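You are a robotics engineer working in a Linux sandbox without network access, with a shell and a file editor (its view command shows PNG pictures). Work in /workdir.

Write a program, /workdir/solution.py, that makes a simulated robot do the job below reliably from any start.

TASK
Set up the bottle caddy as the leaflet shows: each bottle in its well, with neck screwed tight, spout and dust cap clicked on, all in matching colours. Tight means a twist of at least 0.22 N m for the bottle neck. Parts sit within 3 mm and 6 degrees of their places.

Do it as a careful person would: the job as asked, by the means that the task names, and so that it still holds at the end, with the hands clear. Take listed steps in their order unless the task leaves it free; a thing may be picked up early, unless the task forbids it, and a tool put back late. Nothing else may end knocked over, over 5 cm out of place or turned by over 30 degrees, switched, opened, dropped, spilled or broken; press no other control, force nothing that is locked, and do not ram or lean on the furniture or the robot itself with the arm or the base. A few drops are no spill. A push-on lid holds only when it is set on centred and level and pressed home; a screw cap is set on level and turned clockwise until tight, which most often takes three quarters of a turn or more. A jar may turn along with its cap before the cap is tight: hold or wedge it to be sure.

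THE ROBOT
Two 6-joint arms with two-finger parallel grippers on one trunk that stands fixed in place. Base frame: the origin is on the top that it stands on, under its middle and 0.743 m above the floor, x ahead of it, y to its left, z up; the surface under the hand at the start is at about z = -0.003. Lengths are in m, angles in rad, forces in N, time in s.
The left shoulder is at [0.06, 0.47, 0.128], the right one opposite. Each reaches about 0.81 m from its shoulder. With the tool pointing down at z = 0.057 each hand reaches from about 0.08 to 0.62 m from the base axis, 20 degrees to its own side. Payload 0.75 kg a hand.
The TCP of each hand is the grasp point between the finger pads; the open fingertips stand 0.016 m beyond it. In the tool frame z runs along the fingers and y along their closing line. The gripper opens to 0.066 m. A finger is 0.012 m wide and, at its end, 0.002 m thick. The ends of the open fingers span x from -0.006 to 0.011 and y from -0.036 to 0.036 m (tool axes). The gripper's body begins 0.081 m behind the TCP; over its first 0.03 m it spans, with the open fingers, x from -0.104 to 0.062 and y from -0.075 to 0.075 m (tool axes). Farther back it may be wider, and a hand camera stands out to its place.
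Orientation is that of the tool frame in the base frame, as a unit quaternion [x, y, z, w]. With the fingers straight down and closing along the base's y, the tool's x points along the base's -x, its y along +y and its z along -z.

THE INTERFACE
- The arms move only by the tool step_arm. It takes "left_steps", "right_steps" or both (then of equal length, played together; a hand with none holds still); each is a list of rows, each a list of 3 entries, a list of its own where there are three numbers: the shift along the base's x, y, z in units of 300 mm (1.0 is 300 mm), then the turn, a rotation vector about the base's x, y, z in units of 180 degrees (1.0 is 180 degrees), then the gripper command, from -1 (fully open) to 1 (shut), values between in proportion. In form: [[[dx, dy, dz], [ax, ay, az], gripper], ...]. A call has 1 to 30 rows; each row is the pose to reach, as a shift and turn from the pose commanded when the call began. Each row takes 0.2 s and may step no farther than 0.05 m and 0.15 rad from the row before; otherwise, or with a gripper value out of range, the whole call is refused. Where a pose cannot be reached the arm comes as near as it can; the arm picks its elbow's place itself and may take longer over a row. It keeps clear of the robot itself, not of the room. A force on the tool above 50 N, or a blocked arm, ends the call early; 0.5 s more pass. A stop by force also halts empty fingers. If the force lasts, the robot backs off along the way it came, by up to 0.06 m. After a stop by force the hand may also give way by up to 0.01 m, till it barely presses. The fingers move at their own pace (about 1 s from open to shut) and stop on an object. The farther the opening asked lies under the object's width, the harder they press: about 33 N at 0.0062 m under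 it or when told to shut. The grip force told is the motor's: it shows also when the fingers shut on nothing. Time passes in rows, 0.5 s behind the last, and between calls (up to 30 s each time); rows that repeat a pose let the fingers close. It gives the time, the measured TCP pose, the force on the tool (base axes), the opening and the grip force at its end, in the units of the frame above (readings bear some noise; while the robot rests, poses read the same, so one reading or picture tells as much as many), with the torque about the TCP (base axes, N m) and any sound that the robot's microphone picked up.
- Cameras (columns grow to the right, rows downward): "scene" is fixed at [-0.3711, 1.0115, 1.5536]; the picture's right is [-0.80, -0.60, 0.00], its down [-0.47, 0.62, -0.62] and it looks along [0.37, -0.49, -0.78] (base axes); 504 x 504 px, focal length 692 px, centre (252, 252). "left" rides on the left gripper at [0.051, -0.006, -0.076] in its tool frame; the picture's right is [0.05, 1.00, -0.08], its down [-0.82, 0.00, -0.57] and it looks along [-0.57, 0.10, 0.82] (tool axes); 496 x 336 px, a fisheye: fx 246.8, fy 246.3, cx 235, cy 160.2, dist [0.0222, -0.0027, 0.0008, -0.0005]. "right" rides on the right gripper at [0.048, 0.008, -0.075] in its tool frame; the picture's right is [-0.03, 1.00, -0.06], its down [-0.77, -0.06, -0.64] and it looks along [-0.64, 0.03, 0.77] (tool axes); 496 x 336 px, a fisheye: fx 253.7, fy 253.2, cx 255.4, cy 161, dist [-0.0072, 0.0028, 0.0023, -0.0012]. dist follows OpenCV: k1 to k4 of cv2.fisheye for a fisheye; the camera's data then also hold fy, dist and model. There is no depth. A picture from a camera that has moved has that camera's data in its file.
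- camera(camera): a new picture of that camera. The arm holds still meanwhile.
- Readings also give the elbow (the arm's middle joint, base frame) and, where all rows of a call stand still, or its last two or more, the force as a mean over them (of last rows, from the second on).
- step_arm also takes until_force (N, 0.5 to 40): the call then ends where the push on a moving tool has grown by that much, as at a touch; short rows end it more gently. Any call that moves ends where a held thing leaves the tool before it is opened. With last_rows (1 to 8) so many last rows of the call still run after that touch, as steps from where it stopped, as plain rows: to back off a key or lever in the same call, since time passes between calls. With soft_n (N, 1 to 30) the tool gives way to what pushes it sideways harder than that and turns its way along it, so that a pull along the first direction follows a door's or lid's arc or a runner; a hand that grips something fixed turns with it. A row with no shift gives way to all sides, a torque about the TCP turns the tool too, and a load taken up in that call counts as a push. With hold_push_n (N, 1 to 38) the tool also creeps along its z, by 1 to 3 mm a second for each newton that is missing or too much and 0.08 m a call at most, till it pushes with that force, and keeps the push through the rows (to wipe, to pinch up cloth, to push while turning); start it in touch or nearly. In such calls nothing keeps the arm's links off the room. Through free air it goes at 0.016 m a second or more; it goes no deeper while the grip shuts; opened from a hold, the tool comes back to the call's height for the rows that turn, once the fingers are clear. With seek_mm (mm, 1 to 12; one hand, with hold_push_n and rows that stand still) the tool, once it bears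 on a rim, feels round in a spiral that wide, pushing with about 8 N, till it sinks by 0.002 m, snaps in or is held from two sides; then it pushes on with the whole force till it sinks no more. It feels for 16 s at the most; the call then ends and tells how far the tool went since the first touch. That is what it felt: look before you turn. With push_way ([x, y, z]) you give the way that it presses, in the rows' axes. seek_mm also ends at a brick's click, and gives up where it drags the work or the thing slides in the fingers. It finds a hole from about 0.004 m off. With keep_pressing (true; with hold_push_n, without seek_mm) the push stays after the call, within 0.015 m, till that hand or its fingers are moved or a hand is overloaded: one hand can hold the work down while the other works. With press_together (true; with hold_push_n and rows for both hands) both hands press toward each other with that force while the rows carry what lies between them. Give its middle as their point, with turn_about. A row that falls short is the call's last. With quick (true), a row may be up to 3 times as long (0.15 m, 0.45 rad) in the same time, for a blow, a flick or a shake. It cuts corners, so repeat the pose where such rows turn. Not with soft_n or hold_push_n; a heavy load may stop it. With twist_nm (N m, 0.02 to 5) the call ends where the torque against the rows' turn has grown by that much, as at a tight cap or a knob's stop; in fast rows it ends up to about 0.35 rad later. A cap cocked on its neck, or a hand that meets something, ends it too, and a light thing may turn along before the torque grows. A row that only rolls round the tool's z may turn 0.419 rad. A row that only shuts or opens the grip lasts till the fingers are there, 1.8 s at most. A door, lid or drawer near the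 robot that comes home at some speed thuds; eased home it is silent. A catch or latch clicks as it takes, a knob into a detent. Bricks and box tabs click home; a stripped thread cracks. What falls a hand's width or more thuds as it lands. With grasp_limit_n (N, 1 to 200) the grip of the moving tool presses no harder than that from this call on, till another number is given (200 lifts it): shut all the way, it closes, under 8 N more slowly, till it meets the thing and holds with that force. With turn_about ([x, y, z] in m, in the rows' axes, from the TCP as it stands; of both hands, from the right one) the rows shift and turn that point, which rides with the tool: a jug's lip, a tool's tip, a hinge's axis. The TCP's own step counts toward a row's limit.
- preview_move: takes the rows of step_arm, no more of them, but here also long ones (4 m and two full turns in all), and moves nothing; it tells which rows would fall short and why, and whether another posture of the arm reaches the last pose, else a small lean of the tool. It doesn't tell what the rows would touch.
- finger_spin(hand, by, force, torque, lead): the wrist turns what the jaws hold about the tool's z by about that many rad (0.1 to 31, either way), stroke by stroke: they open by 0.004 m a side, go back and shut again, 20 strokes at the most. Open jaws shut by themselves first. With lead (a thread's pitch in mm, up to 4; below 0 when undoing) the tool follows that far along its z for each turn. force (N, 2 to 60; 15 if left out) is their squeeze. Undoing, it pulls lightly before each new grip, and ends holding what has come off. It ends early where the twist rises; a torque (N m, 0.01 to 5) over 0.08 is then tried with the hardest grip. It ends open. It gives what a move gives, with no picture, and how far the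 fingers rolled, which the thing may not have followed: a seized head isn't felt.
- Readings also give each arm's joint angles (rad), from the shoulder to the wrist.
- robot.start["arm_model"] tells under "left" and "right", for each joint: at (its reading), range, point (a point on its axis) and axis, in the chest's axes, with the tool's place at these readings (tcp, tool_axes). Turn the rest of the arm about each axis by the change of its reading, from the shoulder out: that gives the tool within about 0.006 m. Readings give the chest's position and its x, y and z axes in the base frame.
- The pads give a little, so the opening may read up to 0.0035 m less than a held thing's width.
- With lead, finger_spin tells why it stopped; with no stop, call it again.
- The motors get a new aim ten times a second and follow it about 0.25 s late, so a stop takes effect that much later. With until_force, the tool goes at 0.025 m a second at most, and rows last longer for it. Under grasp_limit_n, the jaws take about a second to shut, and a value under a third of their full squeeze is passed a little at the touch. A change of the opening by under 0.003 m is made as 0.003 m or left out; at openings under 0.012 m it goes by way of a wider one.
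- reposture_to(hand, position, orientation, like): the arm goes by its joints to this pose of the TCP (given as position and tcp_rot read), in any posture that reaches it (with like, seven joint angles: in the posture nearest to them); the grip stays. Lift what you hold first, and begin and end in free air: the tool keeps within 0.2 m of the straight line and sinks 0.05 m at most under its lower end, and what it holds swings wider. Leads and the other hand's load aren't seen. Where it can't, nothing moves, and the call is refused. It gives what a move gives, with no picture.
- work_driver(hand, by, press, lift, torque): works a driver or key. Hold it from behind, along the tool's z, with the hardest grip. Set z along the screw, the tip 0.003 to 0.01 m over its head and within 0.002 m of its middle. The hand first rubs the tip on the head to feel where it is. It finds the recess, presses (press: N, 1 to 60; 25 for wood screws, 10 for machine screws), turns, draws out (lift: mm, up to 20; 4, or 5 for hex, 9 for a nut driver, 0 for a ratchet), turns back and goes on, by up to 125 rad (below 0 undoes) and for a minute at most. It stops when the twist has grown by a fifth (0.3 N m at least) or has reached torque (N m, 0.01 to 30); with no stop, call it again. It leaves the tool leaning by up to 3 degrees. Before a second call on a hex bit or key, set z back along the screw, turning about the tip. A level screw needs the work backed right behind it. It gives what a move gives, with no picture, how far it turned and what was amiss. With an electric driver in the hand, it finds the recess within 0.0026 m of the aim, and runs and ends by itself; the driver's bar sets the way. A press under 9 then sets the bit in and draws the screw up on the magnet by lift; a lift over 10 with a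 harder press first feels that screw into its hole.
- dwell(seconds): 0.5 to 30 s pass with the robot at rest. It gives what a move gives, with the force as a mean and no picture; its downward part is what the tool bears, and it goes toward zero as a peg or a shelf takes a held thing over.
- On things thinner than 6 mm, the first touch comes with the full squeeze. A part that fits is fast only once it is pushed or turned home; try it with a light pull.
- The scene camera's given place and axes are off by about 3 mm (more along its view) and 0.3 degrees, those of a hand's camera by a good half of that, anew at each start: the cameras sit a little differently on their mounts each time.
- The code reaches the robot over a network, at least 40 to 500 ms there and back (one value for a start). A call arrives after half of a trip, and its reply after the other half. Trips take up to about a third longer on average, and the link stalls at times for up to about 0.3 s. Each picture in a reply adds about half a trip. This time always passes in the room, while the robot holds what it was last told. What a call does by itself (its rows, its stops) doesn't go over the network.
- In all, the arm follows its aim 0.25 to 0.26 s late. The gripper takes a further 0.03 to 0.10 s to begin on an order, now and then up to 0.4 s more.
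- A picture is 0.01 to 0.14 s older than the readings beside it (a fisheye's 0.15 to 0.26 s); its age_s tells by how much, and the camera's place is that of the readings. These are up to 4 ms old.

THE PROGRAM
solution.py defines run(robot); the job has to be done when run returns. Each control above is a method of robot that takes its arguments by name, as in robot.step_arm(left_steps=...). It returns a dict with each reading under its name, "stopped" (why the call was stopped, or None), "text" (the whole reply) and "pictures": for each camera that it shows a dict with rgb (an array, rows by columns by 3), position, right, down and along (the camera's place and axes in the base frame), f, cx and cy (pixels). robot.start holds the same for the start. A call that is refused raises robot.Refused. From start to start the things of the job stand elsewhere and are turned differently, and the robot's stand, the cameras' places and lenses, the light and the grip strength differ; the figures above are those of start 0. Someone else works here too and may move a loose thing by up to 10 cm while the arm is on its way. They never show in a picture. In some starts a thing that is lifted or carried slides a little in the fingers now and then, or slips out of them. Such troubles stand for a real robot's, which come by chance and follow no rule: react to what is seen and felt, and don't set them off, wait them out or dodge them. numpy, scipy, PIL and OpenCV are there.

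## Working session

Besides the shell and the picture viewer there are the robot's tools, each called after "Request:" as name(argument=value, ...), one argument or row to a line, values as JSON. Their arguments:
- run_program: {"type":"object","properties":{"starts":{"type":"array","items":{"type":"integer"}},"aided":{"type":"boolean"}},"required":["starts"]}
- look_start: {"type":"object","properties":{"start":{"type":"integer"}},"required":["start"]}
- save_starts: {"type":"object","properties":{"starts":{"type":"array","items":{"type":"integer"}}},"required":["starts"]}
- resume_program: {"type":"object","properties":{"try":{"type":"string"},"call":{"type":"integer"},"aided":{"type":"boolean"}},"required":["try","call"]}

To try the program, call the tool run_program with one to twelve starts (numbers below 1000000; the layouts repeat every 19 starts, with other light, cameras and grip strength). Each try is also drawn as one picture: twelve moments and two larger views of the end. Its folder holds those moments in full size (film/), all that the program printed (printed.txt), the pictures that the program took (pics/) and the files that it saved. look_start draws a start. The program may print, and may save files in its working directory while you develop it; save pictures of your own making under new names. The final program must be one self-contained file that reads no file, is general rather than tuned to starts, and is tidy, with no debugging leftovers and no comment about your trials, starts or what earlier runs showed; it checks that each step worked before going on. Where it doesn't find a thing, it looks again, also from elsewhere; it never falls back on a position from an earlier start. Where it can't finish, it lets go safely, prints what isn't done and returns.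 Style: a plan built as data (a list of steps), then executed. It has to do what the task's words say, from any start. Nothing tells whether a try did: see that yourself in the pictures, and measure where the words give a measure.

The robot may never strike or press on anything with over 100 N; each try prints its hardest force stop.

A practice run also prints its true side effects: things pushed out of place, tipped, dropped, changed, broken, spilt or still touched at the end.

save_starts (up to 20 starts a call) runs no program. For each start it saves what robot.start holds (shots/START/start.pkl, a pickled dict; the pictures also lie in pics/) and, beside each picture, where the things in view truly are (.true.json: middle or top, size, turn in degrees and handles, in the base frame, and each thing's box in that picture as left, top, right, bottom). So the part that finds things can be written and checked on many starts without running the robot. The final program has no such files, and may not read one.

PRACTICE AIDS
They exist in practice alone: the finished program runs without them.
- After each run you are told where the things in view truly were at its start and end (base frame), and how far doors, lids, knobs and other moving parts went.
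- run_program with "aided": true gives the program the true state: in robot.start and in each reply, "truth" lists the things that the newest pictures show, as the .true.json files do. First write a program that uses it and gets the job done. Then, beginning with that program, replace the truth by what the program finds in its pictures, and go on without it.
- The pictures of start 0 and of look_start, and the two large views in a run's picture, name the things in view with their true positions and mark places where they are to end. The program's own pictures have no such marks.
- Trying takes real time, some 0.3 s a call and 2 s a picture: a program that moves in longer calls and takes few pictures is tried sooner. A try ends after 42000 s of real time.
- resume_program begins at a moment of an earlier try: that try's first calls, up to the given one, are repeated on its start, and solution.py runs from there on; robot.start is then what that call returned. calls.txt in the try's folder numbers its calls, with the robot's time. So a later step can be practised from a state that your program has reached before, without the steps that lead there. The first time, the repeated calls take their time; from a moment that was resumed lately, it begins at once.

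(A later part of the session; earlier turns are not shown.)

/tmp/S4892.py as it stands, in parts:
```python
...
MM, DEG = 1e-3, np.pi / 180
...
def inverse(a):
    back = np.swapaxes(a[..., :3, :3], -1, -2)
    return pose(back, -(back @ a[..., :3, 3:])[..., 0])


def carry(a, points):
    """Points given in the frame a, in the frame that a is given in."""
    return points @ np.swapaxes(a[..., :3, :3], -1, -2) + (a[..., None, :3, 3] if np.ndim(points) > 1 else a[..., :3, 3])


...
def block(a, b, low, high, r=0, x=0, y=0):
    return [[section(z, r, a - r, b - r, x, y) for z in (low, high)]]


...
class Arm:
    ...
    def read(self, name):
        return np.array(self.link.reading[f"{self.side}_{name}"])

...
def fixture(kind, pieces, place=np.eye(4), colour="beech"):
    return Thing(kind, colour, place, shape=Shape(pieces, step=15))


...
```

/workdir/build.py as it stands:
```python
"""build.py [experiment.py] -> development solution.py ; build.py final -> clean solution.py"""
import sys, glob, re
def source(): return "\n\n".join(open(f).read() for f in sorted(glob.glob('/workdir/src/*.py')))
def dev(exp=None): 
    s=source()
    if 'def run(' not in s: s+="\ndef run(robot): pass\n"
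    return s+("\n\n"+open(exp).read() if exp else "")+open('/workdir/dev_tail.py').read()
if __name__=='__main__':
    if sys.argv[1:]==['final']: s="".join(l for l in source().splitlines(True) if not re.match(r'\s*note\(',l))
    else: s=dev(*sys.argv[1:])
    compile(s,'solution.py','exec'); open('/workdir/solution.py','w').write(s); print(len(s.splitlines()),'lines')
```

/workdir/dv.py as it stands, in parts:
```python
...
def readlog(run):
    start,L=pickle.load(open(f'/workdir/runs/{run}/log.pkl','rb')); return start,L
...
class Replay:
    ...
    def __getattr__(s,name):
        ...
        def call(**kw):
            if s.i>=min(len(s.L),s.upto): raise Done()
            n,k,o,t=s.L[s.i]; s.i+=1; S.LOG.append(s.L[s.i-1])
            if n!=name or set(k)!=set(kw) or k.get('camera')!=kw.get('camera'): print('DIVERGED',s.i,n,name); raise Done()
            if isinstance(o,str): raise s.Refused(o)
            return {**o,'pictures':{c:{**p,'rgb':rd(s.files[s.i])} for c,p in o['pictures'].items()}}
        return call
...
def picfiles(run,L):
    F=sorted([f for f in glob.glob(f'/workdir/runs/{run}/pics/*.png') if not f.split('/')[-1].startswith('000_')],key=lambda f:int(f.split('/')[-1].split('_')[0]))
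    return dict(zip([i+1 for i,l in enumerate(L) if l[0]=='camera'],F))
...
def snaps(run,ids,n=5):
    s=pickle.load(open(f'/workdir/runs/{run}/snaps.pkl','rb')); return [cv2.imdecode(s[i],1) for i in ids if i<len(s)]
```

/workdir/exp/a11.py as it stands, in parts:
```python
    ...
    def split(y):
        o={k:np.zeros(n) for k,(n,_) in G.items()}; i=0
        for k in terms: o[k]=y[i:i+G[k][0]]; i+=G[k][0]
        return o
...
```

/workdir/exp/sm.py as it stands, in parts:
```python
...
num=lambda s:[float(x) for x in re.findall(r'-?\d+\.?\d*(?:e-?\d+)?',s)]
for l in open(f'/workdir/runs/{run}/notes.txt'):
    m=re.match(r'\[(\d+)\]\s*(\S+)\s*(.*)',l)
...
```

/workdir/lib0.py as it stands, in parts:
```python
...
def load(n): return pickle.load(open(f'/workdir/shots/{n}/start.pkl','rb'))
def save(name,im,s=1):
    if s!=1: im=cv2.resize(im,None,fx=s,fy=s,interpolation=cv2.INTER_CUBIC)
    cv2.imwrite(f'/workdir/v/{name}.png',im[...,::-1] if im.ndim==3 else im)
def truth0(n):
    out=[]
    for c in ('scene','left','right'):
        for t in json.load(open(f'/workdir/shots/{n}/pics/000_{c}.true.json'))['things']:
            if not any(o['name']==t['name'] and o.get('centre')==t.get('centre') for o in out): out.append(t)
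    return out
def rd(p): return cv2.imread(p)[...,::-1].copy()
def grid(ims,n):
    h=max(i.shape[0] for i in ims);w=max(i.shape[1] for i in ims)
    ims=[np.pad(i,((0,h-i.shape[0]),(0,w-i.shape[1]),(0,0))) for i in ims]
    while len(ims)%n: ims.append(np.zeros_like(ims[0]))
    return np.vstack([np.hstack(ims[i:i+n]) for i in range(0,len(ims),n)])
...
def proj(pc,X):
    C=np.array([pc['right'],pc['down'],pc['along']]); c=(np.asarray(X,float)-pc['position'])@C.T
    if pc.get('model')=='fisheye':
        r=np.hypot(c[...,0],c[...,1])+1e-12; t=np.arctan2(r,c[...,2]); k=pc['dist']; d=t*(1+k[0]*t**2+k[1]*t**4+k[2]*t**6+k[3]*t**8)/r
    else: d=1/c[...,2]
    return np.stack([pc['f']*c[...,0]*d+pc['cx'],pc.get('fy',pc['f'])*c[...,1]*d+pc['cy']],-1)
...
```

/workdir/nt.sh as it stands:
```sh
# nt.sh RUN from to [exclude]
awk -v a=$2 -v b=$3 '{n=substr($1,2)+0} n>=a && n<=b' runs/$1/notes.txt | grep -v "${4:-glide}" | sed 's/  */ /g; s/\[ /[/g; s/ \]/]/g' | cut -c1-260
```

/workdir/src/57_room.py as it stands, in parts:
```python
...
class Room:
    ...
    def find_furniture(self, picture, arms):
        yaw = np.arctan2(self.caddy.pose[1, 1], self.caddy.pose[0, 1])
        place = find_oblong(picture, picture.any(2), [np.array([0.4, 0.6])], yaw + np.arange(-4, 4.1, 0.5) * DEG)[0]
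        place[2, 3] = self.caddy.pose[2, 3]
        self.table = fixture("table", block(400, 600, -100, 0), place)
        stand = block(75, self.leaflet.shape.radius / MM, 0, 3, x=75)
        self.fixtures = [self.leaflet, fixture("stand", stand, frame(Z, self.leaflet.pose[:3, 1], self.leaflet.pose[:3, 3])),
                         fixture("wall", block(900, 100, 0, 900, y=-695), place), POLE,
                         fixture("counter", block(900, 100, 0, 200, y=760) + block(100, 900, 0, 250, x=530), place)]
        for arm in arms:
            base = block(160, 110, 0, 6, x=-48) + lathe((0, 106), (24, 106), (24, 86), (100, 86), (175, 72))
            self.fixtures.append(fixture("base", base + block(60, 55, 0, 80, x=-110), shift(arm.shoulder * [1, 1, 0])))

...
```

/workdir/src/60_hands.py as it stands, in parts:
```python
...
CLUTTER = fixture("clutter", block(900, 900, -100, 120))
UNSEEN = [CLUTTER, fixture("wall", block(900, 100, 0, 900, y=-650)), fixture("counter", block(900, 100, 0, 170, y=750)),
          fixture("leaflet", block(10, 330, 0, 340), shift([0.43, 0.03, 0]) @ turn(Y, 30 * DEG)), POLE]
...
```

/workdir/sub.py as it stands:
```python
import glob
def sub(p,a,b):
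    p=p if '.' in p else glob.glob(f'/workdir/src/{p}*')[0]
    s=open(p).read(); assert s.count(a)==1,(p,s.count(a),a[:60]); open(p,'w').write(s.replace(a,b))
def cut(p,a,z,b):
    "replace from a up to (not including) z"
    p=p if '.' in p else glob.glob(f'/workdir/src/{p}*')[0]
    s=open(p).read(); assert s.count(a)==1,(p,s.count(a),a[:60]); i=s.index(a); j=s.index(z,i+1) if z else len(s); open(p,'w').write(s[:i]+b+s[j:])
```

```bash
cd /workdir && sh nt.sh 025_start1 425 450 'open end'; cat exp/lg.py; cat >> dv.py <<'E'
def pics(run,ids,s=.6):
    start,L=readlog(run); F=picfiles(run,L); out=[]
    for i in ids:
        if i in F:
            im=cv2.resize((255*(rd(F[i])/255)**.8).astype('u1'),None,fx=s,fy=s,interpolation=cv2.INTER_AREA); cv2.putText(im,f"{i} {L[i-1][1]['camera'][0]}",(2,14),0,.5,(0,255,255)); out.append(im)
    return out
E
cat > exp/pc.py <<'E'
from dv import *
run,lo,hi=sys.argv[1],int(sys.argv[2]),int(sys.argv[3]); s=float(sys.argv[4]) if len(sys.argv)>4 else .6
save('a',grid(pics(run,range(lo,hi+1),s),int(2.5/s)))
E
./py exp/pc.py 025_start1 420 450
```

```text
[425] settle 2 [-0. 0. -0.9]
[426] hold orange neck 0.68 [0.1 -0. -0.1] [0.1 -0. -0.] #100
[426] refit orange bottle 1 0.9 [0.2 -0. 1.] [-0. -0. -0.1] #101
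[427] glide 3 [0.2 0.5 1.1] [-1.6 4.9 -12.7 5. 7.4 -4.5]
[427] settle 0 [-0.1 -0.5 -1.1]
[428] hold orange neck 0.69 [-0.1 0. -0.] [0. -0.2 -0.] #102
[428] refit orange bottle 1 0.89 [-0. -0.3 -0.7] [0. -0. -0.2] #103
[429] glide 3 [0.9 0.4 2.3] [-1.4 3.6 -14.2 0.7 7.4 0.8]
[430] settle 1 [-0.7 0.2 0.7]
[431] glide 2 [0.4 -0.7 -1.] [-1.9 -2. 6.9 1.9 -3.3 3.2]
[431] lower 8 [0.4 -0.7 7.] [9.5 18.9 4.]
[432] glide 2 [0.4 -0.4 -0.1] [-1.7 0.7 -1. 2.1 1.8 -3.]
[432] lower 4 [0.4 -0.4 3.9] [8.4 18.4 3.5]
[433] glide 2 [0.1 -0.2 -0.1] [-1.3 -1. 2.3 2.7 -1.2 -2.1]
[433] lower 0 [0.1 -0.2 -0.1] [8.8 17. 3.]
[434] in -3.12 ([('bottle', [310, 44, 64], 0), ('neck', [310, 43, 129], 0)], array([305.1, 46. , 128.5]))
[436] glide 6 [-1.5 0.6 4.] [2.4 7. -27.1 1.3 18.5 -0.2]
[437] refit orange bottle 1 0.43 [1.6 -0.9 2.] [-0. 0. -0.4] #104
[437] refit orange neck 1 0.19 [-0.2 -0.1 1.1] [0.2 0.3 -0.] #105
[438] seated [-1.6 -0.4 6.] 0.5369 ([('bottle', [313, 41, 109], 2), ('neck', [316, 40, 174], 2)], array([304.7, 46.1, 132.7]))
[438] STEP tighten orange neck checkpoint 438
[438] choice orange neck [4.0] left 0
[439] glide 19 [-4.9 1.7 -5.4] [10.4 -22.2 41. -2.1 -26.8 8.7]
[440] glide 18 [-0.7 -0.3 2.4] [-0. -5.5 1. -3.4 -2.2 0.2]
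[442] glide 2 [-0.6 -0.3 1.8] [0. -4.4 1.2 -3.4 -2.5 0.3]
[443] refit orange neck 1 0.08 [-0.6 -0.5 0.8] [-0. -0. 0.] #106
[443] SETBACK tighten orange neck the orange neck is not where it should be
[444] glide 18 [1.3 -0.7 -2.9] [0.3 8. -0.9 5.4 0.6 -0.5]
[446] glide 13 [-0.3 0.6 1.4] [0.7 -2.3 -0.7 -1.2 1.9 2.9]
[449] glide 32 [1.3 0.2 -2.5] [2.1 2.9 4. 0.2 -3.5 4.6]
[450] orange neck [0.4087 -0.0525 0.0207] 3 0.2902
[450] orange neck [0.4227 -0.1324 0.0205] 2 0.2441
[450] orange neck [0.5194 0.4309 0.0198] 1 0.01485
[450] orange neck [0.4123 -0.0569 0.0161] 3 0.3853
[450] orange neck [0.4302 -0.1374 -0.001] 2 0.2173
[450] orange neck [0.5108 0.4469 0.0156] 1 0.07531
[450] orange neck [0.4079 -0.0522 0.0241] 3 0.3647
[450] orange neck [0.429 -0.1238 0.0199] 2 0.1963
[450] orange neck [0.53 0.4406 0.0207] 1 0.09527
[450] orange neck [0.409 -0.0568 0.0183] 3 0.3378
[450] orange neck [0.4216 -0.122 0.0175] 2 0.1325
[450] orange neck [0.1815 0.0347 0.019] 0 0
[450] relocate orange neck [0.01, 0.0, 0.39] [0.3048 0.0462 0.1327] [0.4123 -0.0569 0.0161] [0.4089 -0.7866 -0.4627] ['#107', '#108', '#109']
[450] STEP insert red neck checkpoint 450
[450] choice red neck [1.6, 1.6] left -7
import sys,pickle,numpy as np
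np.set_printoptions(precision=4,suppress=True,linewidth=220)
start,L=pickle.load(open(f'/workdir/runs/{sys.argv[1]}/log.pkl','rb')); s=sys.argv[2]
for i,(n,k,o,t) in enumerate(L):
    if int(sys.argv[3])<=i+1<=int(sys.argv[4]) and not isinstance(o,str) and s+'_position' in o:
        r=k.get(s+'_steps'); print(i+1,n,'%.1f'%o['clock'],(np.array(o[s+'_position'])*1e3).round(1),np.delete(o[s+'_joint angles'],2),o[s+'_force'], r and (len(r),(np.array(r[-1][0])*300).round(1),(np.array(r[-1][1])*180).round(1)))
```

View /workdir/v/a.png

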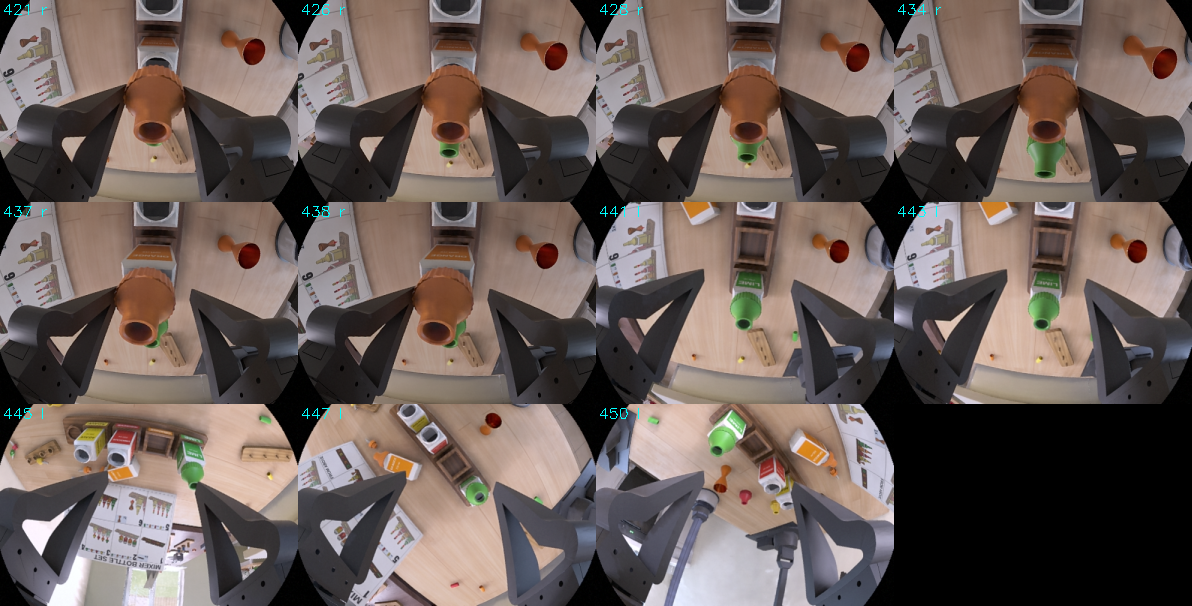

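```bash
cd /workdir && cat > /tmp/a.py <<'E'
from dv import *
run='025_start1'; st,L=readlog(run); F=picfiles(run,L)
for i in range(405,440):
    n,k,o,t=L[i-1]
    if n=='step_arm': print(i,o['right_gripper_width'],o['right_grasp_force'],end=' | ')
save('a',grid([cv2.resize(rd(F[i])[100:240,170:350],None,fx=3.3,fy=3.3,interpolation=cv2.INTER_CUBIC) for i in (434,437)],2))
E
./py /tmp/a.py; echo; sh nt.sh 025_start1 377 424 'glide\|open end\|settle\|refit'
```

```text
405 0.0576 0.1 | 407 0.0576 0.2 | 408 0.0576 0.1 | 410 0.0576 0.1 | 411 0.0576 0.0 | 412 0.057 0.0 | 414 0.0438 29.3 | 415 0.0438 29.3 | 417 0.0438 29.8 | 418 0.0438 29.2 | 420 0.0438 29.5 | 422 0.0438 29.5 | 423 0.0438 29.2 | 424 0.0438 29.6 | 425 0.0438 29.0 | 427 0.0438 29.7 | 429 0.0438 29.3 | 430 0.0438 29.8 | 431 0.0438 29.3 | 432 0.0438 29.3 | 433 0.0438 29.5 | 435 0.0576 0.0 | 436 0.0576 0.1 | 439 0.0576 0.1 | 
[377] seated [0.3 0.7 -3.] 0.5245 ([('bottle', [318, 117, 64], 0), ('neck', [318, 117, 124], 0)], array([312.2, 120.7, 121.4]))
[377] STEP insert orange neck checkpoint 377
[377] choice orange neck [inf, 19.9, inf, 19.1] right 38
[390] took orange neck 42.9 44.73 30.0 0.9234 [1.6 0.3 2.1]
[392] hold orange neck 0.43 [-1.6 -0. 0.4] [-0. 2.3 -0.] #91
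[392] choice orange neck [30.5, 7.2] right 35
[396] hold orange neck 0.44 [0. -0. -0.1] [-0. 0.1 -0.] #92
[398] lower 8 [-0.2 -0.7 9.4] [1.3 -0.3 2.8]
[399] lower 4 [-0.1 -0.5 8.9] [-1.1 -2.6 9.2]
[402] choice orange neck [inf, 1.1] right -7
[414] took orange neck 43.8 44.73 29.3 0 [-0.1 1.2 4.1]
[416] hold orange neck 0.61 [-0.1 0. -0.1] [-0.1 -1.9 0.] #97
[421] hold orange neck 0.64 [0.3 -0.1 -0.2] [0.1 0. -0.] #98
```

View /workdir/v/a.png

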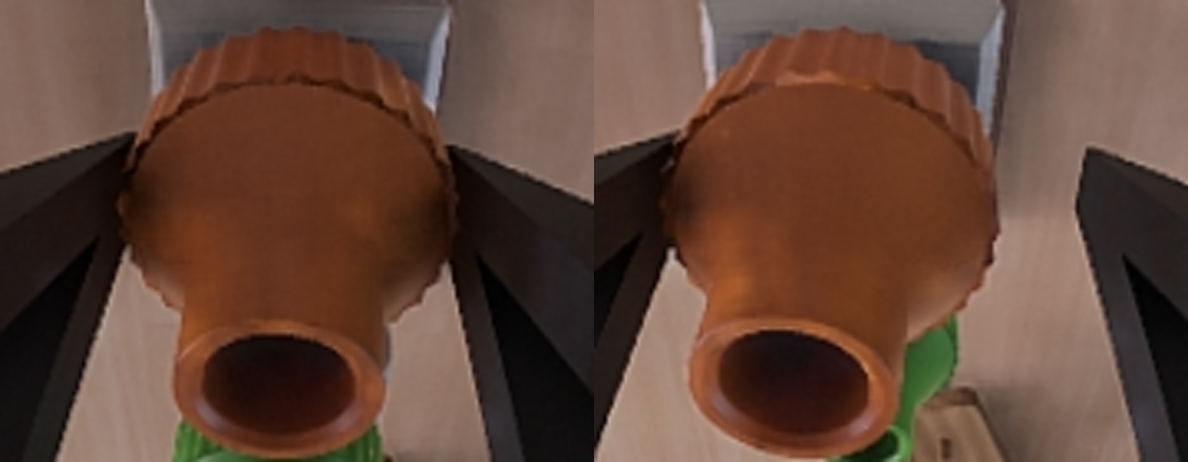

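```bash
cd /workdir && grep -h "robot:" runs/025_start*/notes.txt | grep -v "torque grew\|heard: snap" | cut -c1-330 | awk 'NR<40' | sed 's/ robot: step_arm//; s/  */ /g' | awk '{k=$0; gsub(/[0-9.]/,"",k); if (c[k]++<2) print; else print $1}' | tr '\n' ' '; echo; sh nt.sh 025_start4 625 636 'open end'; ./py exp/lg.py 025_start4 right 633 636
```

```text
[988] ['heard: thud'] [1130] ['stopped in row 5 (left hand): the force on the tool passed its limit at 61 N (the readings are from after the stop); the commanded pose is now the measured one'] [1174] ['heard: thud'] [1326] ['stopped in row 5 (left hand): the force on the tool passed its limit at 60 N (the readings are from after the stop); the commanded pose is now the measured one'] [906] ['heard: thud, thud, thud'] [1557] ['the left wrist leant on something, up to 8 N'] [1559] ['the left wrist leant on something, up to 20 N'] [1560] [1561] [1562] [1564] [1599] [1870] ['heard: thud, thud'] [635] ["right hand out of reach, approached as far as the arm can: row 3 (row 3: the arm would meet the robot's body; short by 0.007 m and 0.0 rad)"] [885] ["right hand out of reach, approached as far as the arm can: row 3 (row 3: the arm would meet the robot's body; short by 0.008 m and 0.0 rad)"] [902] [922] [933] [947] [994] ["left hand out of reach, approached as far as the arm can: row 2 (row 2: the arm would meet the robot's body; short by 0.009 m and 0.017 rad)"] [1144] ["left hand out of reach, approached as far as the arm can: row 4 (row 4: the arm would meet the robot's body; short by 0.004 m and 0.0 rad)"] [1253] [1431] [1518] [1605] 
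[625] seated [0.4 0.7 -1.9] 0.5407 ([('bottle', [296, -125, 74], 0), ('neck', [296, -125, 144], 0)], array([291.4, -128.1, 145.]))
[625] STEP insert green spout checkpoint 625
[625] choice green spout [inf, 6.7] right 68
[626] glide 18 [0.2 1. 0.5] [8.2 -7.2 1.3 -1.2 -4.5 7.2]
[628] glide 8 [-1.2 0.4 -0.2] [-5.9 6.5 -0.9 2.9 8.6 -7.5]
[629] refit green spout 1 0.77 [-0.5 0.3 -0.5] [0.3 0.1 -0.2] #136
[630] glide 6 [-1.5 -0.4 -1.3] [-0.3 2.8 3.1 -5.4 -2.3 -2.3]
[633] settle 2 [0.6 -0.8 1.2]
[634] refit green spout 2 0.75 [0.3 -0.2 0.5] [-0.1 -0.1 -0.1] #137
[635] robot: step_arm ["right hand out of reach, approached as far as the arm can: row 3 (row 3: the arm would meet the robot's body; short by 0.007 m and 0.0 rad)"]
[636] SETBACK insert green spout the right arm did not get there: out of reach
633 step_arm 1048.8 [ 228.3 -476.2   38.9] [-0.428 -0.276  2.615  0.384  1.026 -2.459] [-2.4, 0.2, -0.4] (1, array([ 0.5, -0.5,  0.6]), array([-0.1, -0.1,  0. ]))
635 step_arm 1050.3 [ 229.  -472.3   27.8] [-0.408 -0.244  2.635  0.405  0.969 -2.466] [0.2, -1.0, 3.7] (6, array([ -1. ,   8.9, -22.6]), array([-0.2,  0. , -0.3]))
636 reposture_to 1051.1 [ 228.8 -472.2   27.5] [-0.408 -0.241  2.635  0.405  0.969 -2.466] [0.9, -0.7, -1.6] None
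```

```bash
cd /workdir && for r in 0 4 1; do echo == $r; python3 exp/sm.py 025_start$r 'cap'; done; sh nt.sh 025_start0 1127 1131 | tail -5; ./py exp/lg.py 025_start0 left 1127 1131;  ./py exp/lg.py 025_start1 left 1556 1560
```

```text
== 0
919 insert green cap: L-90(9) took11.5 L-89(7) L45(4) took11.2 in2.0 seat(1.2,-1.1,-2.6;0)
990 click green cap: L0(0) !995 is not where it should be reloc[0.0,0.0,0.9]
1003 insert orange cap: L60(4) took10.6 in-0.4 seat(1.3,0.3,-1.0;1)
1045 click orange cap: L0(1) p(0,-0,-2;24N) True
1075 insert red cap: L45(5) !1085 lies the other way round reloc[0.76,0.0]
1091 insert yellow cap: L68(8) !1096 lies the other way round reloc[0.47,0.0,0.5]
1103 insert green cap: L60(7) !1107 lies the other way round reloc[0.87,0.0]
1115 insert red cap: L68(7) !1119 lies the other way round reloc[0.73,0.0]
1127 insert yellow cap: L60(8) !1131 did not get there: stopped in row 5 (lef reloc[0.59,0.0]
1137 insert green cap: L68(6) took11.5 in-3.9 !1176 is not where it should be reloc[0.0,0.0,0.86]
1184 insert red cap: L45(5) took10.6 in14.2 in-2.1 seat(0.6,0.3,0.6;1)
1238 click red cap: L-15(3) p(0,-1,-2;35N) True
1275 insert yellow cap: L68(7) !1279 lies the other way round reloc[0.42,0.0,0.43]
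1286 insert green cap: L-90(10) took11.8 L-95(7) L45(2) !1315 lies the other way round reloc[0.86,0.0]
1323 insert yellow cap: L60(8) !1327 did not get there: stopped in row 5 (lef reloc[0.65,0.0]
1333 insert green cap: L60(4) !1337 lies the other way round reloc[0.8,0.0]
1343 insert yellow cap: L-90(9) took11.5 L-63(7) R45(3) took11.8 in20.7 in-1.0 seat(1.5,-0.6,0.2;0)
1428 click yellow cap: R0(0) p(-1,0,-4;20N) True
1450 insert green cap: L60(5) !1456 lies the other way round reloc[0.82,0.0]
== 4
70 clear orange cap: took13.0 L91(7)
955 insert orange cap: L45(5) !961 lies the other way round reloc[0.91,0.0]
968 insert red cap: L75(8) !977 lies the other way round reloc[0.91,0.0]
984 insert yellow cap: L45(6) !995 did not get there: out of reach reloc[0.56,0.0,0.54]
1002 insert orange cap: L45(4) took12.7 in-3.8 seat(-0.4,-2.8,-2.5;0)
1048 click orange cap: L-7(1) p(0,2,-17;4N) False !1075 did not click reloc[0.0,0.0,0.86]
1082 insert red cap: L45(3) took13.5 in-1.9 seat(-3.1,0.3,3.5;2)
1125 click red cap: R0(1) !1131 is not where it should be reloc[0.0,0.0,0.84]
1138 insert yellow cap: L52(9) !1145 did not get there: out of reach reloc[0.65,0.0]
1152 insert orange cap: R60(6) !1158 lies the other way round reloc[0.77,0.0]
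1166 insert red cap: L-128(28) took12.5 L-134(7) L45(2) took12.7 in-4.6 seat(-3.5,-3.7,1.3;1) !1238 does not sit right reloc[0.0,0.0,0.0]
1249 insert yellow cap: L-60(12) !1254 did not get there: out of reach reloc[0.65,0.0]
1260 insert orange cap: L90(10) took12.7 in21.9 in0.1 seat(-1.0,-0.5,0.3;1)
1327 click orange cap: L7(2) p(2,-0,-2;8N) True
1350 insert red cap: !1417 is nowhere to be seen reloc[0.0,0.0,0.0]
1423 insert yellow cap: L45(9) !1432 did not get there: out of reach reloc[0.65,0.0]
1439 insert red cap: !1506 is nowhere to be seen reloc[0.0,0.0,0.0]
1512 insert yellow cap: L52(12) !1519 did not get there: out of reach reloc[0.69,0.0]
1526 insert red cap: !1593 is nowhere to be seen reloc[0.0,0.0,0.0]
1599 insert yellow cap: L52(12) !1606 did not get there: out of reach reloc[0.55,0.0,0.52]
== 1
1454 insert green cap: L75(8) !1460 lies the other way round reloc[0.87,0.0]
1466 insert red cap: L-90(10) took9.3 L-96(7) L45(4) !1501 lies the other way round reloc[0.84,0.0]
1508 insert yellow cap: L60(6) took6.7 !1522 is not in the hand reloc[0.05,0.0,0.59]
1531 insert green cap: L60(6) !1535 lies the other way round reloc[0.82,0.0]
1541 insert red cap: L45(4) !1546 lies the other way round reloc[0.85,0.0]
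1553 insert yellow cap: L52(9) took9.3 in-3.0 !1601 is not where it should be reloc[0.0,0.0,0.86]
1613 insert green cap: L75(8) !1618 lies the other way round reloc[0.86,0.0]
1624 insert red cap: L45(4) !1628 lies the other way round reloc[0.8,0.0]
1634 insert yellow cap: R68(6) took9.0 in7.6 seat(0.8,-0.3,0.6;0)
1672 click yellow cap: R0(0) p(-0,-0,-4;12N) True
1691 insert green cap: L60(7) !1697 lies the other way round reloc[0.88,0.0]
1703 insert red cap: L45(4) !1708 lies the other way round reloc[0.85,0.0]
1715 insert green cap: L105(10) took9.6 L103(8) L45(4) !1746 lies the other way round reloc[0.92,0.0]
1753 insert red cap: L60(6) !1758 lies the other way round reloc[0.8,0.0]
1764 insert green cap: L45(3) took9.0 in19.5 in17.3 in15.4 in15.3 !1854 does not go in L-1(6278) L-1(6278) L-1(6278) reloc[0.06,0.0,0.0]
1867 insert red cap: L60(6) !1873 lies the other way round L-1(6278) L-1(6278) L-1(6278) reloc[0.0,0.0,0.0]
[1127] relocate red cap [0.73, 0.0] [0.5085 0.4721 -0.0003] [0.51 0.472 0.0021] [-0.8927 -0.4499 -0.0252] ['#250', '#251', '#252']
[1127] STEP insert yellow cap checkpoint 1127
[1127] choice yellow cap [8.3, inf, 9.3, inf] left 60
[1130] robot: step_arm ['stopped in row 5 (left hand): the force on the tool passed its limit at 61 N (the readings are from after the stop); the commanded pose is now the measured one']
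[1131] SETBACK insert yellow cap the left arm did not get there: stopped in row 5 (left hand): the force on the tool passed its limit at 61 N (the readings are from after the stop); the commanded pose is now the measured one
1128 step_arm 1648.7 [401.  517.7 176.6] [-0.452 -0.002  1.854  0.565  1.429 -1.895] [7.2, 3.0, 0.1] (14, array([-125.6,   15.6,   -4.1]), array([-31.5,   4. ,  42.3]))
1130 step_arm 1650.4 [412.9 521.2 141.9] [-0.452  0.038  1.929  0.6    1.279 -1.958] [-2.6, -1.0, 3.2] (9, array([   2.5,    2.7, -107.4]), array([-0.3,  1.2,  0.7]))
1131 reposture_to 1651.2 [412.7 521.1 142.1] [-0.452  0.038  1.929  0.6    1.281 -1.958] [0.9, 1.6, 2.2] None
1557 step_arm 3146.0 [370.9 460.   70.7] [-0.283  0.239  1.963  0.511  1.408 -2.562] [3.7, -1.5, 3.6] (9, array([   2.5,    2.7, -106.7]), array([0.2, 1.5, 0.7]))
1559 step_arm 3148.9 [360.6 446.7  42.7] [-0.26   0.264  2.047  0.543  1.306 -2.571] [2.2, 0.1, 2.1] (7, array([ -9.3, -18. , -27.5]), array([-0.2,  0.5,  1.3]))
1560 step_arm 3150.1 [360.5 446.7  42.7] [-0.26   0.264  2.047  0.543  1.306 -2.571] [0.1, -0.1, 1.9] (1, array([ 0.3,  1.8, -0.1]), array([ 0.3, -0.1, -0. ]))
```

```bash
cd /workdir && cat > /tmp/a.py <<'E'
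from dv import *
ims=[]
for n in range(19):
    im=load(n)['pictures']['scene']['rgb'][230:504,0:300].copy(); cv2.putText(im,str(n),(2,14),0,.5,(0,255,255)); ims.append(cv2.resize(im,None,fx=.85,fy=.85,interpolation=cv2.INTER_AREA))
save('a',grid(ims,5))
for n in range(19):
    print(n,[(t['name'],t.get('centre') or t.get('top'),t.get('size')) for t in truth0(n) if not any(k in t['name'] for k in('bottle','spout','cap','jigger'))])
E
./py /tmp/a.py | cut -c1-300
```

```text
0 []
1 []
2 []
3 []
4 []
5 []
6 []
7 []
8 []
9 []
10 []
11 []
12 []
13 []
14 []
15 []
16 []
17 []
18 []
```

View /workdir/v/a.png

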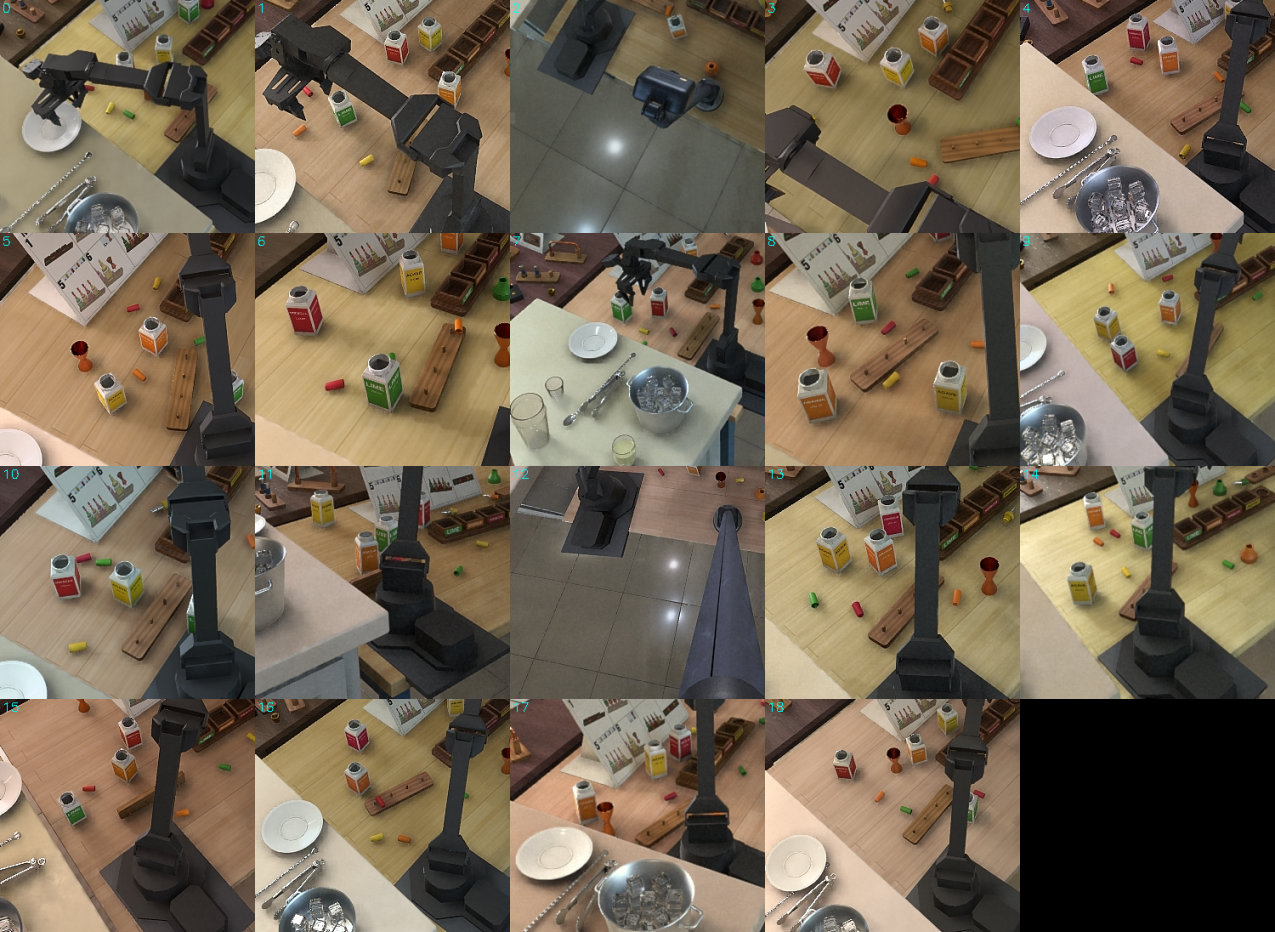

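```bash
cd /workdir && cat > /tmp/a.py <<'E'
from dv import *
import lib0
ims=[]
for n in (0,4,7):
    R=pickle.load(open(f'/tmp/r{n}.pkl','rb'))[2]; pc=load(n)['pictures']['scene']; T=R.table.pose; print(n,T[:3,3],np.arctan2(T[1,0],T[0,0])/DEG,carry(inverse(T),np.array(pc['position'])))
    for z in (.16,.2,.24,.34):
        y,x=np.meshgrid(np.arange(.95,.5,-.0015),np.arange(.3,-.42,-.0015))
        im=cv2.remap(pc['rgb'],lib0.proj(pc,carry(T,np.stack([x,y,0*x+z],-1).reshape(-1,3))).reshape(x.shape+(2,)).astype('f4'),None,cv2.INTER_CUBIC)
        for a in np.arange(.55,.95,.05):
            for b in np.arange(-.4,.3,.05): cv2.circle(im,(round((.95-a)/.0015),round((.3-b)/.0015)),2 if abs(a-.6)<.01 else 1,(255,0,0) if abs(b)<.01 else (0,0,255),-1)
        ims.append(im)
save('a',grid(ims,4),.85)
E
./py /tmp/a.py
```

```text
0 [ 0.331  -0.003  -0.0039] -1.6553784678530843 [-0.7305  0.9961  1.5563]
4 [ 0.313  -0.036  -0.0021] -2.4308760486568675 [-0.8623  1.1066  1.267 ]
7 [ 0.322   0.012  -0.0034] -2.399773881758191 [-0.8893  1.6017  1.5441]
```

View /workdir/v/a.png

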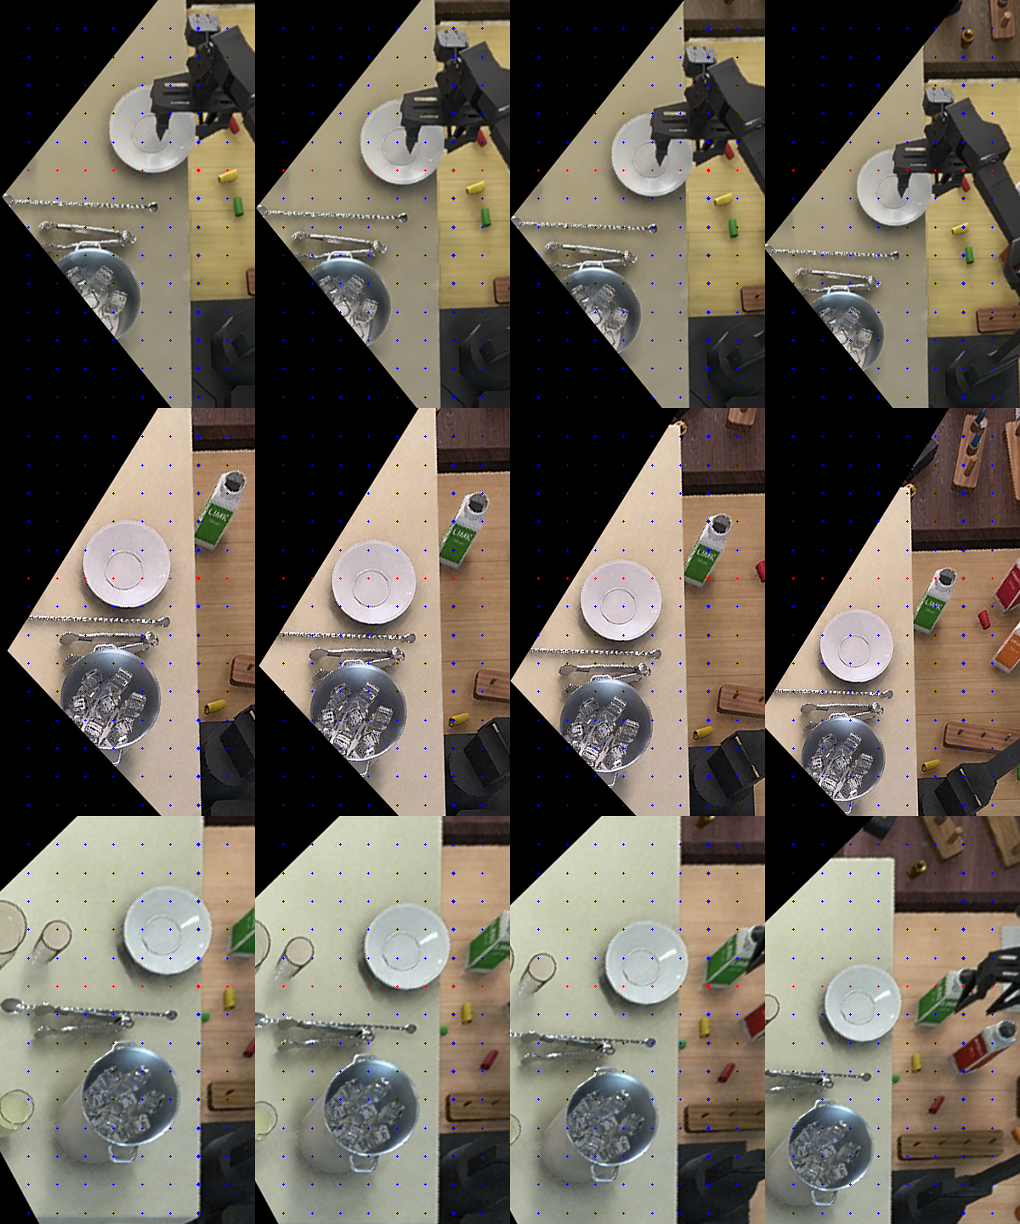

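```bash
cd /workdir && cat > /tmp/ed.py <<'E'
from sub import *
sub('57','''fixture("counter", block(900, 100, 0, 200, y=760) + block(100, 900, 0, 250, x=530), place)]''','''fixture("counter", block(900, 100, 0, 225, y=705) + block(200, 100, 0, 380, x=-300, y=790), place),
                         fixture("shelf", block(100, 900, 0, 250, x=530), place)]''')
sub('60','block(900, 100, 0, 170, y=750)','block(900, 200, 0, 225, y=760)')
E
PYTHONPATH=. python3 /tmp/ed.py; sh nt.sh 025_start0 972 991 'glide\|settle'; sh nt.sh 025_start0 1160 1176 'glide\|settle';  cat > /tmp/a.py <<'E'
from dv import *
def crop(run,ids):
    st,L=readlog(run); F=picfiles(run,L); out=[]
    for i in ids:
        if i in F:
            im=cv2.resize(rd(F[i])[70:230,170:330],None,fx=1.3,fy=1.3,interpolation=cv2.INTER_CUBIC); cv2.putText(im,str(i),(2,14),0,.5,(0,255,255)); out.append(im)
    return out
save('a',grid(crop('025_start0',range(960,991))[-6:]+crop('025_start0',range(1150,1177))[-6:]+crop('025_start4',range(1020,1049))[-6:]+crop('025_start4',range(1100,1126))[-6:]+crop('025_start0',range(1020,1046))[-6:],6))
E
./py /tmp/a.py
```

```text
[972] hold green cap 0.4 [-0.7 0.1 1.] [-0. -0.4 -0.] #213
[972] refit green bottle 1 0.68 [0.1 -0.4 -0.5] [-0. 0. 0.3] #214
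[977] lower 32 [-0.4 0.5 33.] [6.5 -7.2 2.6]
[978] lower 28 [-0.3 0.4 29.5] [4.7 -3.9 1.4]
[979] lower 24 [0.3 1. 26.6] [6.4 -5.6 2.9]
[980] lower 20 [0.4 1. 22.9] [4.9 -6. 3.2]
[981] lower 16 [-0.3 1.5 17.7] [6.2 -5.5 2.8]
[982] lower 12 [0.3 0.9 14.7] [5.5 -5.2 3.3]
[983] lower 8 [0. 1.3 9.6] [5.9 -5.5 1.7]
[984] lower 4 [0.2 1.8 7.2] [5.1 -3.8 5.2]
[985] lower 0 [-0. 1.1 5.] [3.8 -1.9 4.4]
[986] in 2.023 ([('bottle', [321, 148, 70], 4), ('neck', [321, 143, 136], 4), ('spout', [321, 140, 175], 4), ('cap', [322, 153, 192], 30)], array([320.6, 153.9, 187.7]))
[988] robot: step_arm ['heard: thud']
[989] refit green bottle 1 0.63 [-0.2 0.4 -0.2] [-0. 0. 0.1] #215
[989] refit green cap 1 0.25 [0.9 -1.3 -1.9] [0.1 -0.1 -0.] #216
[990] seated [1.2 -1.1 -2.6] 0.124 ([('bottle', [321, 151, 69], 0), ('neck', [321, 151, 135], 0), ('spout', [321, 151, 173], 0)], array([321.6, 151.6, 183.7]))
[990] STEP click green cap checkpoint 990
[990] choice green cap [0.3, 17.2] left 0
[1160] hold green cap 0.51 [0.4 -0.1 -0.9] [0. -1.3 0.] #264
[1160] refit green bottle 1 0.88 [0.2 -0.3 0.6] [-0. -0. -0.1] #265
[1164] lower 32 [1. -1. 31.8] [-0.8 0.2 1.8]
[1165] lower 28 [1.8 -1.2 28.4] [0.2 0.9 1.6]
[1166] lower 24 [1.8 -1.3 25.1] [0.1 -0.1 4.9]
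[1167] lower 20 [2.2 -0.9 22.] [0.9 0. 5.7]
[1168] lower 16 [2.2 -0.4 18.1] [1.1 0.5 5.2]
[1169] lower 12 [1.5 -0.1 14.9] [1. 0.9 6.3]
[1170] lower 8 [2.1 -0.4 9.6] [2.1 0.3 5.1]
[1171] lower 4 [1.9 0.5 6.6] [1.7 0.3 4.8]
[1172] lower 0 [1.4 1. -0.9] [-0.5 0.7 2.7]
[1173] in -3.91 ([('bottle', [321, 149, 70], 3), ('neck', [320, 146, 136], 3), ('spout', [320, 144, 174], 3), ('cap', [329, 163, 191], 83)], array([322.7, 153.1, 183.3]))
[1174] robot: step_arm ['heard: thud']
[1176] refit green bottle 1 0.83 [0. -1.4 -1.5] [-0. -0. 0.1] #266
[1176] refit green cap 1 0.01 [-0. 0. -0.] [0. 0. 0.] #267
[1176] SETBACK insert green cap the green cap is not where it should be
```

View /workdir/v/a.png

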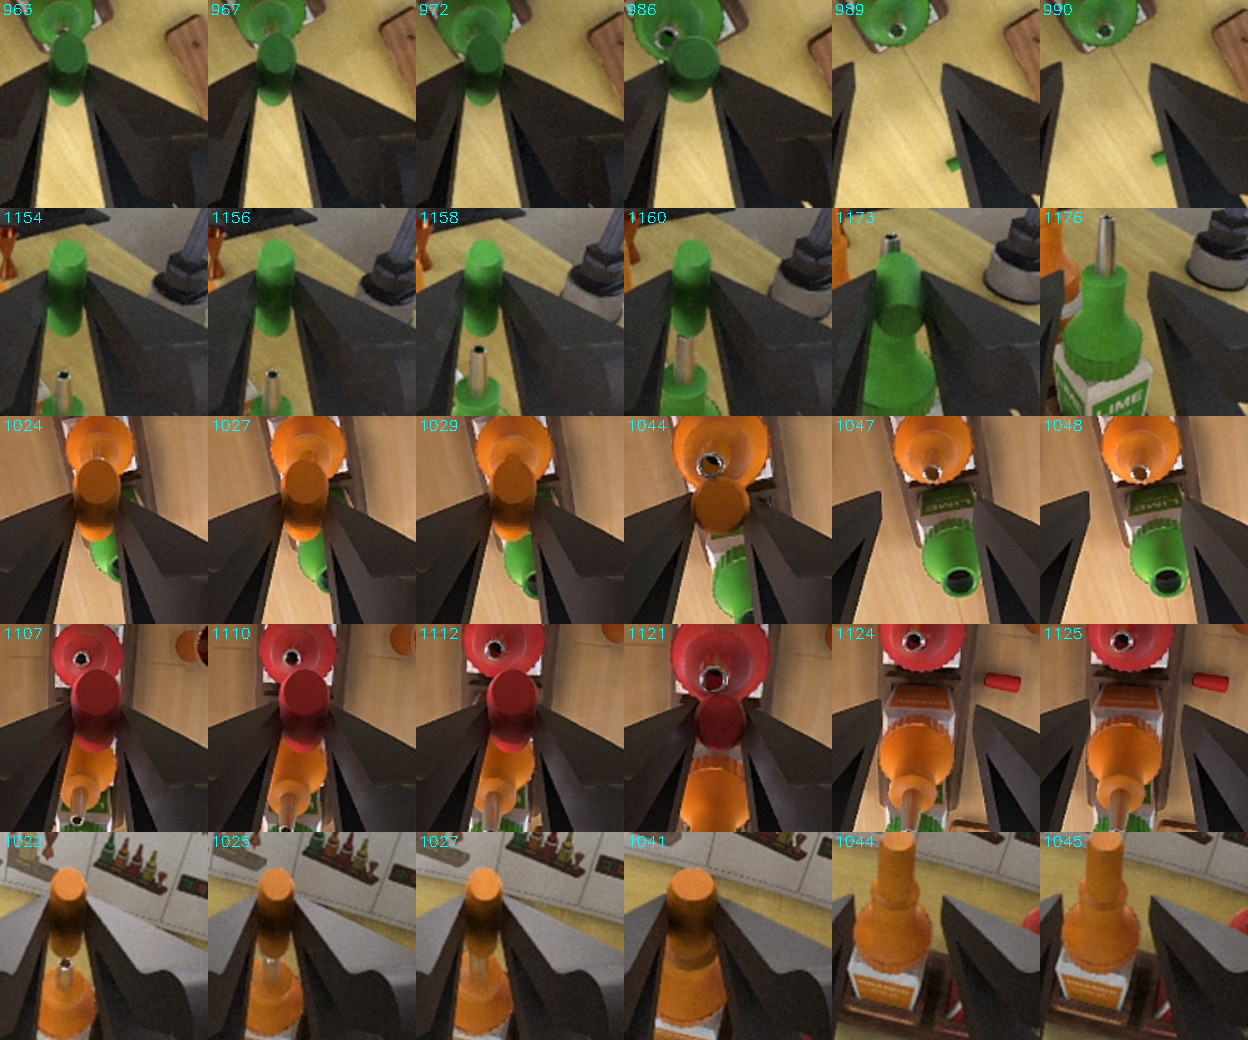

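```bash
cd /workdir && grep -h -A2 "took.*cap" runs/025_start*/notes.txt | grep hold | cut -c1-90 | sed 's/  */ /g'; grep -h -B1 "open end [-0-9]" runs/025_start0/notes.txt | grep -v "^--" | awk '/refit/{s=$NF} /open/{printf "%s %s %s | ", $1, s, $NF}'; cat > /tmp/a.py <<'E'
from dv import *
import re
ims=[]
for run in ('025_start0','025_start4','025_start1'):
    N=open(f'runs/{run}/notes.txt').read().split('\n'); k=0
    for a,b in zip(N,N[1:]):
        if re.search(r'open end -',b) and float(b.split()[-1])<-1 and k<8:
            im=snaps(run,[int(a.split('#')[-1])])[0]; cv2.putText(im,b.split()[-1],(2,250),0,.5,(0,255,255)); ims.append(im); k+=1
save('a',grid(ims,6),.8)
E
./py /tmp/a.py
```

```text
[934] hold green cap 0.42 [-2.1 -0.5 1.6] [ 0. -1.1 -0.1] #202
[958] hold green cap 0.47 [ 1.2 -0. 0.1] [ 0. 35.9 0. ] #208
[1017] hold orange cap 0.26 [-0.9 0. -0.6] [ 0. -0. 0.] #224
[1151] hold green cap 0.47 [-6.1 -0.4 13.1] [ 0. -15.7 0. ] #259
[1195] hold red cap 0.3 [-2.6 -0.2 9.7] [-0. -7.8 -0. ] #274
[1299] hold green cap 0.37 [0.3 0. 0.1] [-0. 4.7 -0. ] #299
[1355] hold yellow cap 0.47 [-1.4 -0. 6.4] [ 0. -26.8 -0. ] #316
[1386] hold yellow cap 0.35 [-1.7 0.2 1.7] [ 0. -1.6 0. ] #322
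[1485] hold red cap 0.33 [0. 0. 1.5] [ 0. 6. -0.] #304
[1571] hold yellow cap 0.31 [0.6 0.1 0.5] [-0. 0.9 -0. ] #328
[1647] hold yellow cap 0.27 [0.7 0. 0.8] [-0. 3.6 -0. ] #351
[1731] hold green cap 0.35 [-0.2 -0.1 1.5] [ 0. 1.6 -0. ] #374
[1776] hold green cap 0.35 [-0.4 0.2 7.6] [-0. 37.8 -0. ] #388
[90] hold orange cap 0.42 [-2.5 -0. 2. ] [ 0. -1.5 -0. ] #3
[1019] hold orange cap 0.67 [ 2.6 -0.3 1.4] [ 0. 35.7 0. ] #232
[1103] hold red cap 0.68 [ 5. -0.3 1.8] [ 0. 30.5 0. ] #250
[1183] hold red cap 0.41 [ 3.4 -0.4 -8.7] [-0. 6.2 -0. ] #274
[1206] hold red cap 0.7 [ 3.5 -0.5 3. ] [ 0.1 33.4 0. ] #280
[1279] hold orange cap 0.31 [0.8 0. 1.6] [-0. 7.4 -0. ] #298
[925] #199 0 | [928] #200 0.6097 | [950] #205 2.0 | [952] #206 4.0 | [1007] #221 1.5293205 | [1009] #222 3.6450615 | [1049] #233 0 | [1054] #234 0 | [1080] #236 -0.51412463 | [1085] #237 -1.5202004 | [1096] #241 -1.059 | [1107] #245 -2.0 | [1119] #249 -1.899 | [1141] #256 0.5837 | [1145] #257 0.6295 | [1188] #271 -0.43264687 | [1190] #272 -0.8301705 | [1243] #289 0 | [1247] #290 0 | [1279] #292 -1.235 | [1291] #296 0 | [1293] #297 0 | [1315] #302 -2.0 | [1337] #309 -1.1231005 | [1347] #313 0 | [1349] #314 0.7504 | [1373] #319 1.9279158 | [1378] #320 3.776725 | [1432] #337 2.0 | [1434] #338 4.0 | [1456] #340 -1.825043 | 
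```

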